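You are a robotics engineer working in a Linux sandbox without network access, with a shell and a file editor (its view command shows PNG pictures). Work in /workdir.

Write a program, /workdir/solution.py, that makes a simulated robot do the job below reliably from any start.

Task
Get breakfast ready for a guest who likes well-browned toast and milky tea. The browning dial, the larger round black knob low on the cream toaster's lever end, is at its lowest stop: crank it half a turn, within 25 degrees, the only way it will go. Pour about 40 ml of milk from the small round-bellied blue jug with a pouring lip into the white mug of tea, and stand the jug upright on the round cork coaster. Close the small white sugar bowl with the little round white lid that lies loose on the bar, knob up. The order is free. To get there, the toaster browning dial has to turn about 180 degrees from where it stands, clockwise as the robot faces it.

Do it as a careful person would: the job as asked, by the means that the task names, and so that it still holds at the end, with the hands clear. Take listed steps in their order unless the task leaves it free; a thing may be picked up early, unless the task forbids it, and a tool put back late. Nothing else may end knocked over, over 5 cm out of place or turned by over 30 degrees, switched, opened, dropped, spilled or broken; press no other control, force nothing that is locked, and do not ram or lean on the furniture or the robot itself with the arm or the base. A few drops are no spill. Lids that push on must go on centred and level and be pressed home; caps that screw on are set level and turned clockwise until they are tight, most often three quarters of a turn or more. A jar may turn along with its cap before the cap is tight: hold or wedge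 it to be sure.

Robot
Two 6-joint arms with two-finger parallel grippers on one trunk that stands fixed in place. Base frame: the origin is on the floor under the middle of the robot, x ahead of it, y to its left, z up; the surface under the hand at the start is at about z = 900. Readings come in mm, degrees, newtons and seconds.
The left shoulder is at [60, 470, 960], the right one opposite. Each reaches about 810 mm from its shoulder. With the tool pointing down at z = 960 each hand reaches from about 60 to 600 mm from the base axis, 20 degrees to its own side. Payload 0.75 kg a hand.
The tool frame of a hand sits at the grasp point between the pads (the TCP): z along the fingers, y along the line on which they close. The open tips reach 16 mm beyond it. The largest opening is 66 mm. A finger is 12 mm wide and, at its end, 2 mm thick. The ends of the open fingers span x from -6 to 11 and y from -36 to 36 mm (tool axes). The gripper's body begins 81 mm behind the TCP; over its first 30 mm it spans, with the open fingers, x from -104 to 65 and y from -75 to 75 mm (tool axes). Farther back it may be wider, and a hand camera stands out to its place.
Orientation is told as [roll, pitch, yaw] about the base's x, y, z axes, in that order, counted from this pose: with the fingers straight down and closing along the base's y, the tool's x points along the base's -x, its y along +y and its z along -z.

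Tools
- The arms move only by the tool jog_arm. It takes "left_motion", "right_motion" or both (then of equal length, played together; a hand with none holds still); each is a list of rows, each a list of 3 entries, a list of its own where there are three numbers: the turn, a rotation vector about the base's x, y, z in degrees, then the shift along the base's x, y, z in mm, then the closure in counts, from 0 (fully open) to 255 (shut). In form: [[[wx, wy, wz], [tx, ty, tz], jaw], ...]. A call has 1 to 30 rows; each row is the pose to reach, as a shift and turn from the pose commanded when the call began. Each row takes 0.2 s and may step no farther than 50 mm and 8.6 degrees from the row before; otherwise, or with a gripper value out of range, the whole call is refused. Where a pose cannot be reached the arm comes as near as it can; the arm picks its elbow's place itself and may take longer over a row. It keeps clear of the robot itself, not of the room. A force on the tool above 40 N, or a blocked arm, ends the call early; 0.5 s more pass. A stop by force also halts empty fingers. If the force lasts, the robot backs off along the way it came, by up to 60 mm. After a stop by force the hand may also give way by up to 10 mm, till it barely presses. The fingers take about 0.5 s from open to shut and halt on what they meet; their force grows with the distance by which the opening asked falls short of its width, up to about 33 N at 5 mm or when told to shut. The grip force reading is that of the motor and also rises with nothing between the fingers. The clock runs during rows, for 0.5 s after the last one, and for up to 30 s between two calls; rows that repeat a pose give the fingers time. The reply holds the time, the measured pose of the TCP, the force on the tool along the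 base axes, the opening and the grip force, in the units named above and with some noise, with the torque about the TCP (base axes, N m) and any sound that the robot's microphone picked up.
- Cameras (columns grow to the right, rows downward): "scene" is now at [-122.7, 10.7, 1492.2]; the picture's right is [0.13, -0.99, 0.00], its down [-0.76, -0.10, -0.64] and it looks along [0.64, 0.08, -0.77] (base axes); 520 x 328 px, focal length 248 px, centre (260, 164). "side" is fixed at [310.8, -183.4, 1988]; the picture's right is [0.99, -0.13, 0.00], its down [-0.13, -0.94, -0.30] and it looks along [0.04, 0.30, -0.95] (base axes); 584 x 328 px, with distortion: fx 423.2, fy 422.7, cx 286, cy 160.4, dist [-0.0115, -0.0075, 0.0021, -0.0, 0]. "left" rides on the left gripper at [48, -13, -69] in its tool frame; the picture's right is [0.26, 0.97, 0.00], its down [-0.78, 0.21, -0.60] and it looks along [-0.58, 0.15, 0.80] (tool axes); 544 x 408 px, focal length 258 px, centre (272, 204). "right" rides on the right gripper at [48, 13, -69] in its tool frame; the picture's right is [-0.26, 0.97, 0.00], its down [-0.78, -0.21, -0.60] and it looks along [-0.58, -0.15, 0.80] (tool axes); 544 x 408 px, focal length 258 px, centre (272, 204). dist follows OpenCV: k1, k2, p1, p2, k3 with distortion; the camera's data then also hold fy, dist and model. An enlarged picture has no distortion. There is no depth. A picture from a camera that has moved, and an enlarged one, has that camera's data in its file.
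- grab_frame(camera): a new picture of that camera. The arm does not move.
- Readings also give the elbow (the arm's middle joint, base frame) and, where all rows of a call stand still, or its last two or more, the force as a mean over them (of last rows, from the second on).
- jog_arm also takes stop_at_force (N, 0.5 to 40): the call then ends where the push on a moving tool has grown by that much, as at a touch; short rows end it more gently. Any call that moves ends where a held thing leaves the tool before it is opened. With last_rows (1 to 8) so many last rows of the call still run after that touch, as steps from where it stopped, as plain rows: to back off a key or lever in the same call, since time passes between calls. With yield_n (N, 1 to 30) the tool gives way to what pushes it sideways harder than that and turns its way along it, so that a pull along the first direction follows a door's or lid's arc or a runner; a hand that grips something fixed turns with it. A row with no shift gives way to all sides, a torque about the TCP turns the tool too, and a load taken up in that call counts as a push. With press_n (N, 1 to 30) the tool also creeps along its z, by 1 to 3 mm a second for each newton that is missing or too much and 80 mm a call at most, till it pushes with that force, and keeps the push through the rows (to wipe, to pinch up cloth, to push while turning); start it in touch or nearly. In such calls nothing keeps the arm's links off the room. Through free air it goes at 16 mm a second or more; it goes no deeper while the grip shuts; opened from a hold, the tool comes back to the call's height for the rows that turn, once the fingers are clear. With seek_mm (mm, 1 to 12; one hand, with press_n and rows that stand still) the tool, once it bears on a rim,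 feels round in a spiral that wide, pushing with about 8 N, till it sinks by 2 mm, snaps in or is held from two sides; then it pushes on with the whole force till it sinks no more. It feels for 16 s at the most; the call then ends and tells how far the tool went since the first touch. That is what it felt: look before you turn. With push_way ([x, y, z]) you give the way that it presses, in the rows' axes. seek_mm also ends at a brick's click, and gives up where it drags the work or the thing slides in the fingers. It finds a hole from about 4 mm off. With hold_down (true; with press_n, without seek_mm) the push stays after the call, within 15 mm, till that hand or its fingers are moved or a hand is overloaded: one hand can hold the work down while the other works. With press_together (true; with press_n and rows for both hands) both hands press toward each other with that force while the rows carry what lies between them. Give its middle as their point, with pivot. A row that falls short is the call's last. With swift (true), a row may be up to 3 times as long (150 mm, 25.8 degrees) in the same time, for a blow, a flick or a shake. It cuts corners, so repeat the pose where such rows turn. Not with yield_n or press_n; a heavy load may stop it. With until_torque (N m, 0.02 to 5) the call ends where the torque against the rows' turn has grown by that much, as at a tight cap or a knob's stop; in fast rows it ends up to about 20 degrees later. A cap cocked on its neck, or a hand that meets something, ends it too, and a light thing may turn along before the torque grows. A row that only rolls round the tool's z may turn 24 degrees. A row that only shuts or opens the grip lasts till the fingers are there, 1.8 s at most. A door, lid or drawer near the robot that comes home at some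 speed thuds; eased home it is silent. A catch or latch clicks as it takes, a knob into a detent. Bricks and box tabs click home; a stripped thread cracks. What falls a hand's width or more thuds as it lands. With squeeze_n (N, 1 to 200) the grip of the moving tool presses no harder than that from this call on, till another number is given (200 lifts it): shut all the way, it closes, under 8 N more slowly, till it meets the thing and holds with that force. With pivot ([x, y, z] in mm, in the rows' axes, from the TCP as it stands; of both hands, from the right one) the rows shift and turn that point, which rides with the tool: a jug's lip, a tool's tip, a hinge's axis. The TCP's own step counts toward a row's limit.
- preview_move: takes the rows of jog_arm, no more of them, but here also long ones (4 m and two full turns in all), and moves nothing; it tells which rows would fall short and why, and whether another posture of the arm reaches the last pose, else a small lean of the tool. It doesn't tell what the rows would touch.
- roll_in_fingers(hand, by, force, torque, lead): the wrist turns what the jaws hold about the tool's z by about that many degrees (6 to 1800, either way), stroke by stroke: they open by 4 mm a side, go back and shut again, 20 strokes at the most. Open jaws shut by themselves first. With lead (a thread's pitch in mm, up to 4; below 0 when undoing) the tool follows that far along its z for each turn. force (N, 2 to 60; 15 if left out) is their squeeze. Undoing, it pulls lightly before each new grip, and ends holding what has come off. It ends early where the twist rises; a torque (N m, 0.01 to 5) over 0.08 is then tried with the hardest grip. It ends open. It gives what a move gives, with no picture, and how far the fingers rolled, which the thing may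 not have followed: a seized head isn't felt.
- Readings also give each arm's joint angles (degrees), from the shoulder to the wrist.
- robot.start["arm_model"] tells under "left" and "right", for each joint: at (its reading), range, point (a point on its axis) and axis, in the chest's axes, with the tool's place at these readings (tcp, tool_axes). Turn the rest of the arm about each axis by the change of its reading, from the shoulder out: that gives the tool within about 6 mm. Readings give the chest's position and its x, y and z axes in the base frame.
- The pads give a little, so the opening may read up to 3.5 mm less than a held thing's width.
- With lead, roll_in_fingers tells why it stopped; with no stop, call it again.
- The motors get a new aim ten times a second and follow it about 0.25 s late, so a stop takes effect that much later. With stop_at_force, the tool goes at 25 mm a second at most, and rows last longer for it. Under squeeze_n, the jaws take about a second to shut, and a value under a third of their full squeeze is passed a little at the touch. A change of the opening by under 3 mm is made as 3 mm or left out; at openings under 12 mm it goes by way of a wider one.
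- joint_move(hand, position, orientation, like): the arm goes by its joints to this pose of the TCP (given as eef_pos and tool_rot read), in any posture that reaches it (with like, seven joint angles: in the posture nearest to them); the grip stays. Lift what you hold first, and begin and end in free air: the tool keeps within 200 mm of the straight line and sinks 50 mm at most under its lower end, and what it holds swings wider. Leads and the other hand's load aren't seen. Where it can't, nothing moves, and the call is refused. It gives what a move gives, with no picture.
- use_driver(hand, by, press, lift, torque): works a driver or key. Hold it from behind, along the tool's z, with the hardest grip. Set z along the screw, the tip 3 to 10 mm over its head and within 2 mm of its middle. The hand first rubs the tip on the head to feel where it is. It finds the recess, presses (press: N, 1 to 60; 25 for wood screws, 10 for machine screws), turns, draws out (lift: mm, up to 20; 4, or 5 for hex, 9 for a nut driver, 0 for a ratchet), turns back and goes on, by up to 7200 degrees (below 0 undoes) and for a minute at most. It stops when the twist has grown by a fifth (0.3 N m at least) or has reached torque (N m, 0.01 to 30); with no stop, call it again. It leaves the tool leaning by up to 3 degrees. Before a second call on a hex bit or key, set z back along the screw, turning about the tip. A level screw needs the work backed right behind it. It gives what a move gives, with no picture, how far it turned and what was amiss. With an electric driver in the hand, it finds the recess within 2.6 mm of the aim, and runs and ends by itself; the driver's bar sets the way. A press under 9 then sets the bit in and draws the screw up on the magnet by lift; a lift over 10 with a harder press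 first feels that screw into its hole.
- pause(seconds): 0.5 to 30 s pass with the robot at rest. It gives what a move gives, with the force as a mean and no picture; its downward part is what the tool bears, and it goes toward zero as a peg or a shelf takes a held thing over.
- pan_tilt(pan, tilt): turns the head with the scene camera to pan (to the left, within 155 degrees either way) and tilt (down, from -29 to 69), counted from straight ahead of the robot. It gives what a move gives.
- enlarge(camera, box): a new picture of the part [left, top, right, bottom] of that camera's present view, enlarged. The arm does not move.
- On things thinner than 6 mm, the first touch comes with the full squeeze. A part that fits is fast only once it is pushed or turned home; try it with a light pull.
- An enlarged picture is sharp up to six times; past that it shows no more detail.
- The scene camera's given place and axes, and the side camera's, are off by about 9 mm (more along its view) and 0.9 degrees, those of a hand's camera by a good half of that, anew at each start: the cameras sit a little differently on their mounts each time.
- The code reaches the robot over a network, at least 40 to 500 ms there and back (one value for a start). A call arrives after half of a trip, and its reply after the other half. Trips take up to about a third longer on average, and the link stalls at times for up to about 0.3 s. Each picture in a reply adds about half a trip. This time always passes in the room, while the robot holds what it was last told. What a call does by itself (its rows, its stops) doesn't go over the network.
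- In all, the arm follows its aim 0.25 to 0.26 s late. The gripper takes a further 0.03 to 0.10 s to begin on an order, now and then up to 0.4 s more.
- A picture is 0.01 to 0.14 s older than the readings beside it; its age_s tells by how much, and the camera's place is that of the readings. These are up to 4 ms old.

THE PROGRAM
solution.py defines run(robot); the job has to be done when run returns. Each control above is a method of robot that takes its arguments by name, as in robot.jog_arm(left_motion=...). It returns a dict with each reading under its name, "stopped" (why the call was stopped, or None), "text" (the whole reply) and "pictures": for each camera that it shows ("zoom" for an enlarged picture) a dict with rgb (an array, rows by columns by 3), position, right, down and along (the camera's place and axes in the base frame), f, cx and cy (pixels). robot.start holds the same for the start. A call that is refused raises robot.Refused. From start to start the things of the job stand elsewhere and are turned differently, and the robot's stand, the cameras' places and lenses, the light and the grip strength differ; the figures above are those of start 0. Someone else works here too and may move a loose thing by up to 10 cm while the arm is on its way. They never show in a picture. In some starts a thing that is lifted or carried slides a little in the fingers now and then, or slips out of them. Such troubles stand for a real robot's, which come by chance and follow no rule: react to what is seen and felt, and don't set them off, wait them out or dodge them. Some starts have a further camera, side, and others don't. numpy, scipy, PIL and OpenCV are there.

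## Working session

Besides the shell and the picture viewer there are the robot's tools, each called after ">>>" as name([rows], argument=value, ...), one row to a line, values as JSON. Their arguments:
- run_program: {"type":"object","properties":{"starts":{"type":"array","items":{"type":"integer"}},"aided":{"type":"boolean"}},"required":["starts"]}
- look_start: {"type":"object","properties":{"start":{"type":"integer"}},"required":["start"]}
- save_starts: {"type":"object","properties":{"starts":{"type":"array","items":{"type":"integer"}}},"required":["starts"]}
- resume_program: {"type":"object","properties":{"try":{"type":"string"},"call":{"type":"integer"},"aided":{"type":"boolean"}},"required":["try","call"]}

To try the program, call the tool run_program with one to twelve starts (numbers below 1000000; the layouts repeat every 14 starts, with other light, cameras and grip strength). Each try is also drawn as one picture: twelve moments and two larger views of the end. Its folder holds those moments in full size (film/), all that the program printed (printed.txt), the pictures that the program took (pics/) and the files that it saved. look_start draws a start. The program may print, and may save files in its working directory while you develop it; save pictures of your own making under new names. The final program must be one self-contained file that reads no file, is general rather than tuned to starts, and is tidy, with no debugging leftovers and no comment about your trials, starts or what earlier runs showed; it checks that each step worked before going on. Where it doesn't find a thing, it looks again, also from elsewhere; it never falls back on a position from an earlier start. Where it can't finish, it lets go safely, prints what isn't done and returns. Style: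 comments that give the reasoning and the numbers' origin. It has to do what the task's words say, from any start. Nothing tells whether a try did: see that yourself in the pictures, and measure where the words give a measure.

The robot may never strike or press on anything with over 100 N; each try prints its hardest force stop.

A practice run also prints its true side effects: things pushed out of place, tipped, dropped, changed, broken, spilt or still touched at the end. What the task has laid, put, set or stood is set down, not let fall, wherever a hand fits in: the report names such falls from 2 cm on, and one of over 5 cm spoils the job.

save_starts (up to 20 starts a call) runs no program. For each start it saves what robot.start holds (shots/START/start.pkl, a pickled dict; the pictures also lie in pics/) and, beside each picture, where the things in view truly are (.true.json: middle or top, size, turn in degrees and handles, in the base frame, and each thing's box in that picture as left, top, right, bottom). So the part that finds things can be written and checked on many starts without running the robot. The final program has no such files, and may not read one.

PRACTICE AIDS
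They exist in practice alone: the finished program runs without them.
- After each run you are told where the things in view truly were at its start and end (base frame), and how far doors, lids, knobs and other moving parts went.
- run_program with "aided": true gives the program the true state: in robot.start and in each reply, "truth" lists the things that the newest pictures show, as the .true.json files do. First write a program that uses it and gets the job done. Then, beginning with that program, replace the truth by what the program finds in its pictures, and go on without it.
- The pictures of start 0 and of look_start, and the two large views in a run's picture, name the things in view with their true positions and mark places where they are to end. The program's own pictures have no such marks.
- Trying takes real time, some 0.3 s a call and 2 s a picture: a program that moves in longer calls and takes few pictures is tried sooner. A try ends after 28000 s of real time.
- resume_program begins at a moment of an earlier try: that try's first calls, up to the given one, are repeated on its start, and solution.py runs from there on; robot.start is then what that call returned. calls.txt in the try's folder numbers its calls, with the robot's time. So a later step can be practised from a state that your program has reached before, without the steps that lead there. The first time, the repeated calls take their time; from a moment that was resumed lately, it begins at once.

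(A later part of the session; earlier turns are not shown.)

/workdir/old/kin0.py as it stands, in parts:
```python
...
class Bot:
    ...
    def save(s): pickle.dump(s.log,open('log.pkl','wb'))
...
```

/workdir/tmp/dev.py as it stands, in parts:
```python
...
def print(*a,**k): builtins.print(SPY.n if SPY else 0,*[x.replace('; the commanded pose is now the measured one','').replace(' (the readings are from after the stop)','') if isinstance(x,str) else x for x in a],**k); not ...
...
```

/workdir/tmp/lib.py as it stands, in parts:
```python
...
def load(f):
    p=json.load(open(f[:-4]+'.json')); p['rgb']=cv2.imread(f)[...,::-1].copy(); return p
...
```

```bash
cd /workdir && ls runs | tail -15 && ls runs/025_start216 && wc -l solution.py && md5sum solution.py && grep -n "open(\|truth\|imwrite\|np.save\|np.load" solution.py | head
```

```text
024_start208
024_start209
024_start39
025_start210
025_start211
025_start212
025_start213
025_start214
025_start215
025_start216
025_start217
025_start218
025_start219
025_start220
025_start221
calls.txt
film
film.png
pics
printed.txt
solution.py
1890 solution.py
6e12ef8ebe9fcf5fb61655ce7289183f  solution.py
```

View /workdir/runs/025_start216/film.png

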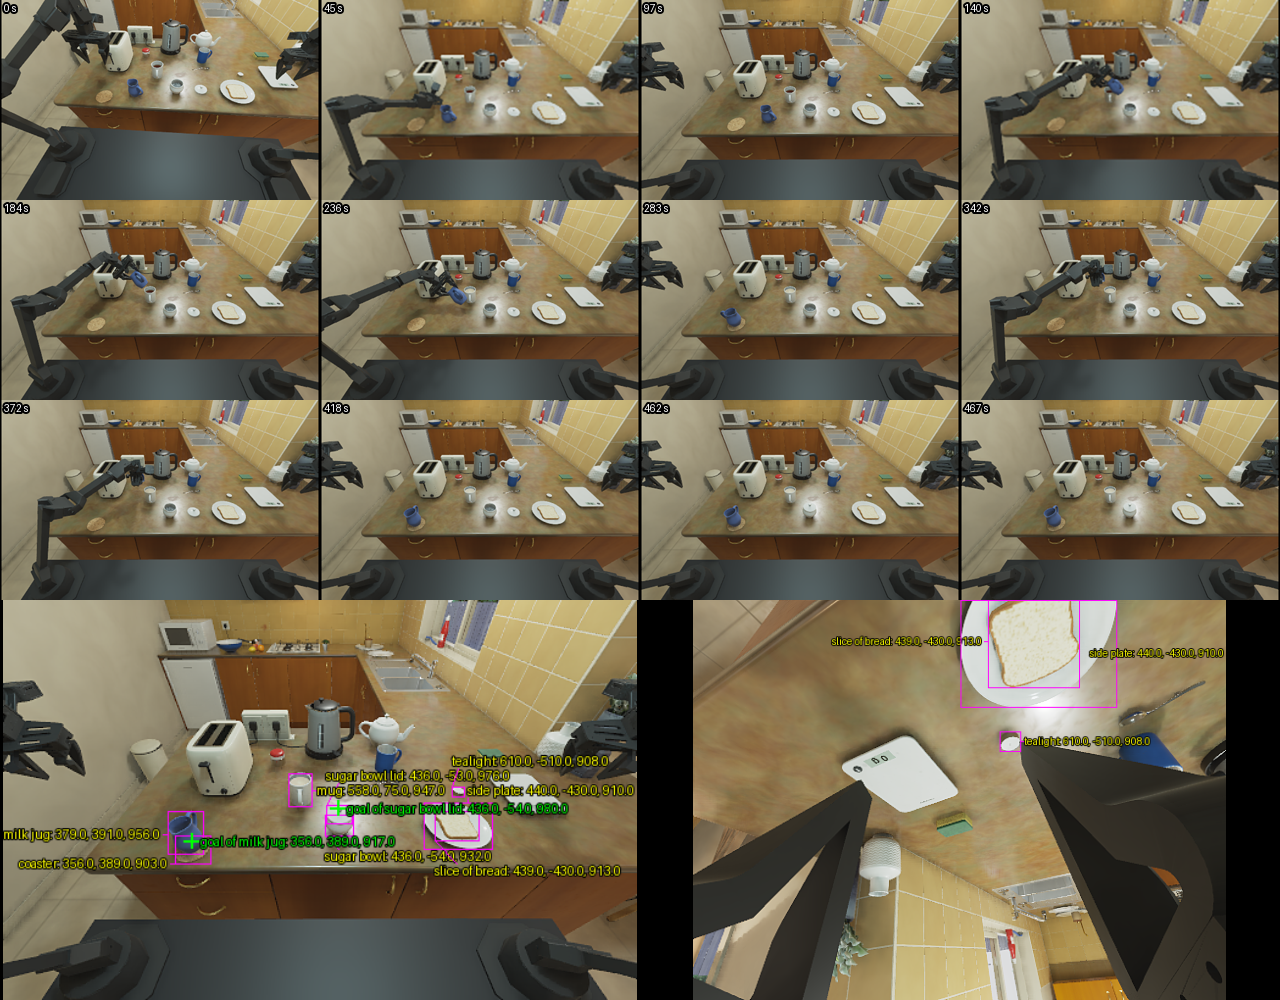

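```bash
cd /workdir && cat runs/025_start216/printed.txt | head -60; ls runs/025_start216/film; ls runs/025_start216/pics | tail -12; cmp solution.py runs/025_start216/solution.py && echo same
```

```text
Done: dial turned 180 degrees, 35 ml poured, jug and lid in place.
00_0s.png
01_45s.png
02_97s.png
03_140s.png
04_184s.png
05_236s.png
06_283s.png
07_342s.png
08_372s.png
09_418s.png
10_462s.png
11_467s.png
382_scene.json
382_scene.png
383_zoom.json
383_zoom.png
384_scene.json
384_scene.png
385_zoom.json
385_zoom.png
386_scene.json
386_scene.png
387_zoom.json
387_zoom.png
same
```

```bash
cd /workdir && ls src && wc -l src/*.py && ls; cat shots/0/pics/000_scene.true.json 2>/dev/null | python3 -c "
import sys,json
d=json.load(sys.stdin)
for t in (d if isinstance(d,list) else d.get('things',d)):
    print(t)
" | head -30
```

```text
a_geometry.py
b_shapes.py
c_fit.py
d_arm.py
e_things.py
f_bar.py
g_milk.py
h_dial.py
i_lid.py
z_run.py
  156 src/a_geometry.py
  180 src/b_shapes.py
  209 src/c_fit.py
  309 src/d_arm.py
  114 src/e_things.py
  333 src/f_bar.py
  344 src/g_milk.py
  112 src/h_dial.py
   95 src/i_lid.py
   38 src/z_run.py
 1890 total
__pycache__
build.sh
old
pics
runs
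shots
solution.py
src
start0
tmp
{'name': 'sugar bowl lid', 'centre': [525.0, -84.0, 918.0], 'size': [78.0, 78.0, 36.0], 'yaw': -172.0, 'tilt': 0, 'foot_top_z': [900.0, 936.0], 'handles': [[525.0, -84.0, 932.0]], 'box': [301, 126, 324, 142]}
{'name': 'sugar bowl', 'centre': [348.0, -21.0, 932.0], 'size': [89.0, 89.0, 65.0], 'yaw': 54.0, 'tilt': 0, 'foot_top_z': [900.0, 965.0], 'box': [278, 149, 308, 181]}
{'name': 'toaster browning dial', 'centre': [582.0, 350.0, 938.0], 'handles': [[581.0, 350.0, 938.0]], 'moves': 'turns', 'axis': [1.0, 0.0, 0.0], 'pivot': [588.0, 350.0, 938.0], 'now': 0.0, 'shut_open': [0.0, 250.0], 'box': [192, 103, 199, 110]}
{'name': 'milk jug', 'centre': [361.0, 245.0, 950.0], 'size': [115.0, 75.0, 100.0], 'yaw': 147.0, 'tilt': 0, 'foot_top_z': [900.0, 1000.0], 'handles': [[316.0, 274.0, 964.0]], 'box': [189, 128, 223, 164]}
{'name': 'mug', 'centre': [495.0, 50.0, 947.0], 'size': [116.0, 78.0, 95.0], 'yaw': 116.0, 'tilt': 0, 'foot_top_z': [900.0, 995.0], 'handles': [[471.0, 98.0, 955.0]], 'box': [257, 107, 292, 144]}
{'name': 'coaster', 'centre': [386.0, 408.0, 903.0], 'size': [100.0, 100.0, 6.0], 'yaw': -71.0, 'tilt': 0, 'foot_top_z': [900.0, 906.0], 'box': [147, 139, 178, 162]}
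{'name': 'slice of bread', 'centre': [439.0, -430.0, 913.0], 'corners': [[485.0, -481.0, 916.0], [488.0, -383.0, 913.0], [386.0, -387.0, 917.0], [388.0, -476.0, 909.0]], 'top_z': 919.0, 'box': [403, 146, 447, 178]}
{'name': 'side plate', 'centre': [440.0, -430.0, 910.0], 'size': [200.0, 197.0, 20.0], 'yaw': -90.0, 'tilt': 0, 'foot_top_z': [900.0, 920.0], 'box': [392, 137, 462, 186]}
{'name': 'tealight', 'centre': [610.0, -510.0, 908.0], 'size': [38.0, 38.0, 17.0], 'yaw': -90.0, 'tilt': 0, 'foot_top_z': [900.0, 917.0], 'box': [427, 123, 441, 133]}
{'name': 'toaster cancel button', 'centre': [585.0, 410.0, 938.0], 'handles': [[584.0, 410.0, 938.0]], 'moves': 'slides', 'axis': [1.0, 0.0, 0.0], 'now': -0.0, 'shut_open': [0.0, 2.0]}
```

View /workdir/runs/025_start216/pics/383_zoom.png

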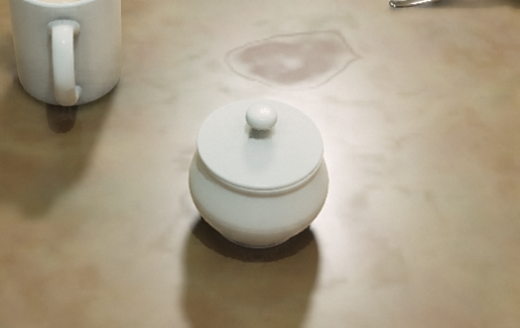

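```bash
cd /workdir && cat src/g_milk.py
```

```text
# -------------------------------------------------------------------- milk

def neck_grip(dip, aside):
    """The tool's pose on the jug: the fingers dip by `dip` and point `aside` degrees off the lip's way.

    The belly (75 mm) is wider than the hand opens, the neck (58 mm) is not. At
    a height of 89 the pads bear on both sides of the waist, so the jug can't swing.
    """
    return shift(0, 0, 89) @ pointing(180 + aside, dip) @ shift(-3, 0, -2)


class Hold:
    """One arm's hold of the jug; grip is the jug's pose in the tool frame."""

    # Dips, and the angles off the lip at which the fingers then pass handle and lip by 3 mm or more.
    ANGLES = [(dip, side * aside) for dip, asides in ((55, (0, 25, 48, 140, 180)), (45, (0, 25, 47, 140, 160)),
                                                      (35, (0, 30, 140, 180)), (25, (0, 22)))
              for aside in asides for side in ((1, -1) if aside % 180 else (1,))]

    def __init__(self, arm, dip, aside, grip=None):
        self.arm, self.dip, self.aside = arm, dip, aside
        self.grip = inv(neck_grip(dip, aside)) if grip is None else grip
        self.tool = inv(self.grip)
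        self.way = pointing(180 + aside, min(dip, 38))[:3, 2]  # just steep enough to pass over the handle
        # From the lip's side the hand is in the mug's way; after a long slide a finger is in the milk's.
        self.can_pour = abs(aside) < 90 and norm(origin(self.tool) - origin(neck_grip(dip, aside))) < 12

    def as_seen(self):
        """The same hold, with the jug as it was last seen in the fingers."""
        return Hold(self.arm, self.dip, self.aside, self.arm.grip)


LIP = np.array([-39.0, 0, 100])
BORE = 33.9  # the mug's inner radius where the tea stands
# What the jug can hold (ml) at a tilt, reckoned from its inner profile.
TILTS, HOLDS_ML = np.array([(40, 185), (45, 168), (50, 145), (55, 119), (60, 91), (65, 65), (70, 41), (75, 22),
                            (80, 8), (86, 0)]).T
DRY_TILT = 48  # the jug would have to be well over half full to run at this tilt


def pouring(mug, azimuth, skew, tilt):
    """The jug's pose when tilted toward `azimuth`, with its lip `skew` degrees off that way.

    The lip is 11 mm short of the mug's middle, since the stream runs forward,
    and so high that the jug's shoulder passes the rim by 15 mm.
    """
    height = MUG.height + np.interp(tilt, (30, 40, 50, 60, 70), (68, 49, 36, 26, 22))
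    return shift(*origin(mug)) @ rz(azimuth) @ shift(-11, 0, height) @ ry(tilt) @ rz(180 + skew) @ shift(*-LIP)


def tea_level(picture, mug):
    """Height of the tea in the mug: the topmost edge on the far inner wall. None if it doesn't show.

    Clear tea makes a darker step there and milky tea a paler one, so any change of tone counts.
    """
    heights = np.arange(48, 89, 0.25)
    around = shift(*origin(mug)) @ rz(bearing(origin(mug) - picture.eye) + around_zero(68, 3))
    wall = apply(around, [(BORE, 0, height) for height in heights])
    ray = picture.eye - wall
    at_rim = wall + ray * ((mug[2, 3] + MUG.height - wall[..., 2]) / ray[..., 2])[..., None]
    pixels, _ = picture.project(wall)
    shown = picture.shows(pixels) & (norm((at_rim - origin(mug))[..., :2], axis=-1) < BORE - 2)
    shown = np.logical_and.accumulate(shown[:, ::-1], 1)[:, ::-1]  # in view all the way down from the rim
    tones = picture.sample(pixels)
    change, shown, heights = tones[:, 6:] - tones[:, :-6], shown[:, :-6], heights[3:-3]
    strength = np.array([norm(np.median(change[column, i], 0)) if column.sum() >= 10 else np.nan
                         for i, column in enumerate(shown.T)])
    edges = np.flatnonzero(strength > 0.06)  # the bare wall gives under 0.035, the tea's edge 0.1 to 0.4
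    if not len(edges) or edges[-1] < 8 or np.isnan(strength[edges[-1] - 8]):
        return None
    near = slice(edges[-1] - 8, edges[-1] + 4)
    return heights[near][np.flatnonzero(strength[near] > strength[near].max() / 2)[-1]] - 1  # the edge is 2 mm wide


def effort(ease):
    """What a step with that much room costs in a plan; an easy one costs 1."""
    return 1 + (np.clip(16 - ease, 0, 20) / 6) ** 2 + 30 * (ease < 0) + 1000 * (ease < -4)


class Milk:
    """Pours the milk and stands the jug on the coaster.

    Often no one hold reaches jug, mug and coaster. The jug is then set down on
    the way and taken anew, perhaps by the other hand. Choices are compared by
    their ease: the least room to any limit of the arm or to any thing, in
    degrees or steps of about 2 mm.
    """

    name = "the milk"
    AMOUNT, ENOUGH, LEAST = 40, 37, 33.5  # ml; a pour ends at enough, and under the least the jug is taken again
    CENTRED = 14  # the jug's foot is wholly on the coaster up to 23 mm off its middle
    WIDTHS = 52, 63  # of a good grip: the neck measures 58 to 60, and the pads give by up to 3.5

    def __init__(self, bar):
        self.bar, self.jug, self.mug, self.coaster = bar, bar.jug, bar.mug, bar.coaster
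        self.holds = [Hold(arm, *angles) for arm in bar.arms for angles in Hold.ANGLES]
        self.first_level, self.poured = None, 0.0
        self.clear_view = None  # the poses of mug and camera at the last look with empty hands
        self.tilt = DRY_TILT  # the steepest so far

    # Planning

    def ease(self, hold, tools, ignore=()):
        q = hold.arm.solve(tools, 1)
        ease = hold.arm.slack(q)
        fine = ease > -4
        ease[fine] = np.minimum(ease[fine], self.bar.clearance(hold.arm, q[fine], hold.grip, self.jug, ignore) / 1.5)
        return ease

    def effort_at(self, hold, places):
        """Of taking or leaving the jug at each of these poses; the 2 stands for the risk in any such step."""
        moves = (np.eye(4), shift(*(-60 * hold.way)), shift(0, 0, self.bar.LIFT))
        ease = self.ease(hold, np.stack([places @ move @ hold.tool for move in moves])).min(0)
        return 2 + effort(ease) + 0.03 * abs(hold.dip - 45)  # at 45 the hand's camera sees the jug best

    def best_pour(self, hold):
        """Effort, azimuth and skew of the best way to pour with this hold.

        Tilting a little beside the lip turns the fingers outward and so gains
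        reach; up to 35 degrees the lip is still the rim's lowest part.
        """
        if not hold.can_pour:
            return np.inf, 0, 0
        azimuth, skew = grid(np.arange(0, 360, 10), np.sign(hold.aside) * np.array([0, 10, 20, 27, 33])).T
        jugs = np.stack([pouring(self.mug.pose, azimuth, skew, tilt) for tilt in (DRY_TILT, 58, 70, 82)])
        handle = apply(self.mug.pose, [(46, 0, 78), (58, 0, 77), (68, 0, 66)])
        centres = apply(jugs, self.jug.spheres[:, :3])
        over_handle = (norm(centres[..., None, :] - handle, axis=-1).min(-1) - self.jug.spheres[:, 3]).min(-1)
        ease = np.minimum(self.ease(hold, jugs @ hold.tool, [self.mug]), over_handle / 1.5 - 1).min(0)
        efforts = effort(ease) + (skew / 18) ** 2 - 0.002 * ease
        best = efforts.argmin()
        return efforts[best], azimuth[best], skew[best]

    def places(self):
        """Poses to set the jug down at: on the coaster, and on bare spots in among the job's things."""
        others = [thing.pose for thing in self.bar.things if thing.pose is not None and thing is not self.jug]
        among = [thing.pose[:2, 3] for thing in self.bar.things if thing.seen and thing is not self.bar.toaster]
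        hull = cv2.convexHull(np.float32(among))
        spots = [shift(x, y, COUNTER) for x, y in grid(np.arange(280, 640, 40), around_zero(480, 40))
                 if cv2.pointPolygonTest(hull, (x, y), True) > -10
                 and apart(np.array(others), shift(x, y, 0)).min() > 105]
        spots = [shift(*apply(self.coaster.pose, [0, 0, COASTER.height]))] + spots[::len(spots) // 30 + 1]
        return np.concatenate([spot @ rz(np.arange(0, 360, 15)) for spot in spots])

    def outlook(self, allowed):
        """Places for the jug, and the effort still to come from each: after the pour, and before it."""
        places = self.places()
        table = np.array([self.effort_at(hold, places) for hold in self.holds])

        def relayed(efforts):
            for _ in range(2):
                efforts = np.minimum(efforts, (table + (table + efforts).min(1, keepdims=True)).min(0))
            return efforts

        after = before = relayed(np.where(apart(places, self.coaster.pose) < 1, 0, np.inf))
        if self.due():
            pours = np.array([self.best_pour(hold)[0] for hold in self.holds])
            before = relayed((table + (pours + (table + after).min(1))[:, None]).min(0))
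        chosen = allowed(places) if allowed else slice(None)
        return places[chosen], after[chosen], before[chosen]

    def next_step(self, hold, outlook):
        """The least effort still to come in this hold, and the place to set the jug down at; None to pour first."""
        places, after, before = outlook
        leaving = self.effort_at(hold, places)
        efforts = leaving + (before if self.due() else after)
        pouring_now = self.best_pour(hold)[0] + (leaving + after).min() if self.due() else np.inf
        if pouring_now < min(efforts.min() + 1, 1000):
            return pouring_now, None
        return efforts.min(), places[efforts.argmin()].copy()

    # Measuring

    def due(self):
        return self.poured < self.LEAST and self.tilt < TILTS[-1]

    def see_mug(self, camera):
        """The head's close-up of the mug, placed so that it agrees with the map; None if too little shows."""
        picture = self.bar.confirm(camera, self.mug)
        if picture and not any(arm.held for arm in self.bar.arms):
            self.clear_view = self.mug.pose, picture.pose
        elif picture and self.clear_view and apart(self.mug.pose, self.clear_view[0]) < 6:
            # The mug stands still, but the arm's shadow can pull its fit off by 3 mm, which is 10 ml.
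            self.mug.pose, picture.pose = self.clear_view
        return picture

    def measure(self, camera, most=np.inf):
        """Reads from the tea's rise how much is poured; False if the reading fails or can't be true."""
        picture = self.see_mug(camera)
        level = picture and tea_level(picture, self.mug.pose)
        if not level:
            return False
        self.first_level = self.first_level or level
        poured = (level - self.first_level) * np.pi * BORE ** 2 / 1000
        plausible = self.poured - 8 < poured < self.poured + most
        if plausible:
            self.poured = poured
        return plausible

    def out_of_view(self, arm, pose, eye):
        """The nearest pose at which hand and jug leave the mug's mouth open to the head camera."""
        offsets = grid(around_zero(125, 25), around_zero(125, 25), [0, 40, 80])
        q = arm.solve(shift(*offsets.T) @ pose)
        centres, radii = arm.spheres(q, arm.grip, self.jug.spheres)
        mouth = apply(self.mug.pose, [0, 0, MUG.height])
        free = (norm(np.cross(centres - mouth, unit(eye - mouth)), axis=-1) - radii).min(-1)
        room = np.minimum(arm.slack(q) - 10, self.bar.clearance(arm, q, arm.grip, self.jug) - 15)
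        return shift(*offsets[np.argmax(np.minimum(free, 35) - 0.1 * norm(offsets, axis=1) - 999 * (room < 0))]) @ pose

    # Doing

    def next_tilt(self):
        """Aims a little short. Until milk is seen to run, no step can give more than 30 ml."""
        wanted = 0.85 * (self.AMOUNT - self.poured) if self.poured > 5 else 30
        return max(np.interp(wanted - np.interp(self.tilt, TILTS, HOLDS_ML), -HOLDS_ML, TILTS), self.tilt + 1)

    def pour(self, hold):
        """Tilts step by step till there is enough, or till the jug has shifted too far in the fingers."""
        bar, arm = self.bar, hold.arm
        _, *way = self.best_pour(hold)

        def tool(tilt):
            return pouring(self.mug.pose, *way, tilt) @ inv(arm.grip)

        def slack():
            return arm.slack(arm.solve(tool(np.array([DRY_TILT, self.next_tilt()])))).min()

        def hover():
            """So high that the jug's foot is above the mug's rim."""
            return arm.raised(tool(DRY_TILT), 38)

        def tip(end, pace):
            tilts = np.linspace(lean(arm.pose @ arm.grip), end, 10)[1:]
            arm.follow(arm.solve(tool(tilts)), pace)

        def rise():
            if lean(arm.pose @ arm.grip) > DRY_TILT + 3:
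                tip(DRY_TILT, 15)
            arm.glide(hover(), 10)

        def look(most):
            """Measures the milk, and tells whether the jug could stay over the mug for that."""
            bar.check_grip(arm)
            camera = bar.head()
            bar.watch_load(arm, camera)
            # With the jug over it the tea's level reads up to 6 ml high, so enough counts only in a clear view.
            if self.measure(camera, most) and self.poured < self.ENOUGH:
                return True
            rise()
            bar.travel(arm, self.out_of_view(arm, hover(), camera.whole.eye))
            if not self.measure(bar.head()):
                raise Trouble("the tea's level is not to be seen")
            return False

        # The jug comes upright, with the wrist where it will be for the pour and its foot 20 mm over the mug.
        upright = rz(bearing(hover()[:3, 2]) - bearing(hold.tool[:3, 2])) @ hold.tool
        upright = shift(*(arm.wrist(hover()) - arm.wrist(upright))) @ upright
        upright = arm.raised(upright, COUNTER + MUG.height + 20 - (upright @ arm.grip)[2, 3])
        bar.carry(arm, upright)
        bar.check_grip(arm)
        bar.watch_load(arm, bar.head())
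        cost, *way = self.best_pour(hold.as_seen())
        if cost > 1000:
            return
        least_slack = min(slack(), 1) - 2
        self.tilt -= 1.5 * (self.poured > 5)  # by so much the same tilt may read differently from last time
        try:
            bar.travel(arm, hover())
            in_place = look(8)
            for _ in range(12):
                if self.poured >= self.ENOUGH or self.tilt >= TILTS[-1]:
                    break
                if not in_place:
                    bar.travel(arm, hover())
                    bar.check_grip(arm)
                    self.see_mug(bar.head())
                if slack() < least_slack or not hold.as_seen().can_pour:
                    break
                if lean(arm.pose @ arm.grip) < DRY_TILT + 3:
                    arm.glide(tool(DRY_TILT), 6)
                    arm.settle(tool(DRY_TILT), apply(arm.grip, LIP), 1.5)
                    tip(max(DRY_TILT, self.tilt - 3), 8)
                tilt, before = self.next_tilt(), self.tilt
                tip(tilt, 4)
                arm.send([arm.aim] * 8)  # 2 s for the stream to end
                self.tilt = max(lean(arm.pose @ arm.grip), before + 0.5)
                in_place = look(np.interp(before, TILTS, HOLDS_ML) - np.interp(tilt, TILTS, HOLDS_ML) + 12)
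        finally:
            if arm.width > 10:
                if apart(arm.pose @ arm.grip @ shift(*LIP), self.mug.pose) < 30:
                    rise()
                bar.travel(arm, upright)
        bar.check_grip(arm)

    def set_down(self, arm, place):
        """Carries the jug to that pose. The coaster is looked at once more, since it may have been moved."""
        bar = self.bar
        on_coaster = apart(place, self.coaster.pose) < 1
        bar.carry(arm, arm.raised(place @ inv(arm.grip), bar.LIFT))
        bar.check_grip(arm)
        camera = bar.head()
        bar.watch_load(arm, camera)
        if on_coaster and bar.confirm(camera, self.coaster):
            place[:2, 3] = self.coaster.pose[:2, 3]
        bar.leave(arm, place)

    def on_coaster(self):
        return apart(self.jug.pose, self.coaster.pose) < self.CENTRED

    def lack(self):
        """What is still to be done, by a new look; empty if nothing."""
        self.bar.need(self.jug, self.mug, self.coaster)
        self.measure(self.bar.head())
        if self.poured < self.LEAST:
            return f"only {max(self.poured, 0):.0f} ml of milk are in the tea"
        return "" if self.on_coaster() else "the jug is not on the coaster"

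    def do(self, allowed=None):
        """Takes the jug once, pours if that is due, and sets it down; if given, only at allowed places."""
        if not allowed and not self.due() and self.on_coaster():
            raise Blocked("the jug is empty")
        bar, jug, outlook = self.bar, self.jug, self.outlook(allowed)
        efforts = [self.effort_at(hold, jug.pose[None])[0] for hold in self.holds]
        efforts = [first + self.next_step(hold, outlook)[0] if first < 1000 and len(outlook[0]) else np.inf
                   for hold, first in zip(self.holds, efforts)]
        hold = bar.choose([(cost, hold) for cost, hold in zip(efforts, self.holds) if cost < 1000])
        if not hold:
            raise Blocked("the hands can't bring the jug to both the mug and the coaster")
        bar.take(hold.arm, jug, lambda: jug.pose @ hold.tool, rotate(jug.pose, hold.way), self.WIDTHS)
        for _ in range(5):  # the jug may turn in the fingers, and things may be moved: each step is planned anew
            rest, place = self.next_step(hold.as_seen(), outlook)
            if rest > 1000:
                break
            try:
                if place is not None:
                    return self.set_down(hold.arm, place)
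                self.pour(hold.as_seen())
            except Moved as moved:
                if not bar.find(moved.thing, bar.head()):
                    raise
                outlook = self.outlook(allowed)
        raise Trouble("this hold of the jug leads no further")
```

```bash
cd /workdir; cat src/z_run.py
```

```text
# --------------------------------------------------------------- the whole job

def work(bar, job):
    """Works at a job till a look shows it done. Tells what it still lacks, and whether a hand was put to it."""
    lack, worked, troubles = f"{job.name} could not be checked", False, []
    for tries_left in reversed(range(7)):  # the milk alone may need three holds
        bar.repeats = troubles.count(troubles[-1]) - 1 if troubles else 0
        try:
            lack = job.lack()
            if not lack or not tries_left:
                break
            job.do()
            troubles.clear()
        except Blocked as blocked:
            return f"{lack} ({blocked})", worked
        except Trouble as trouble:
            print(f"Trouble with {job.name}: {trouble}.")
            troubles.append(str(trouble))
            bar.let_go()
        worked = True
        bar.update()
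    return lack, worked


def run(robot):
    bar = Bar(robot)
    milk = Milk(bar)
    dial = Dial(bar, milk)
    bar.begin()
    for _ in range(3):  # later rounds check that all still holds, and retry what was blocked
        # The dial comes first, since the coaster often lies in front of it.
        lacks, worked = zip(*[work(bar, job) for job in (dial, milk, Lid(bar))])
        if not any(worked):
            break
    if any(lacks):
        print(f"Not done: {'; '.join(filter(None, lacks))}.")
    else:
        print(f"Done: dial turned {dial.turned:.0f} degrees, {milk.poured:.0f} ml poured, jug and lid in place.")
```

```bash
cd /workdir && python3 - <<'E'
from PIL import Image
import glob
fs=sorted(glob.glob('runs/025_start216/pics/*_zoom.png'))
print(len(fs), fs[:12])
sel=fs[:8]
ims=[Image.open(f).convert('RGB').resize((390,246)) for f in sel]
last=[Image.open(f).convert('RGB').resize((390,246)) for f in fs[-40::10]]
ims+=last
W=Image.new('RGB',(390*4,246*3))
for i,m in enumerate(ims): W.paste(m,((i%4)*390,(i//4)*246))
W.save('tmp/check216.png')
E
```

```text
96 ['runs/025_start216/pics/010_zoom.png', 'runs/025_start216/pics/011_zoom.png', 'runs/025_start216/pics/012_zoom.png', 'runs/025_start216/pics/013_zoom.png', 'runs/025_start216/pics/014_zoom.png', 'runs/025_start216/pics/015_zoom.png', 'runs/025_start216/pics/017_zoom.png', 'runs/025_start216/pics/018_zoom.png', 'runs/025_start216/pics/019_zoom.png', 'runs/025_start216/pics/020_zoom.png', 'runs/025_start216/pics/021_zoom.png', 'runs/025_start216/pics/081_zoom.png']
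```

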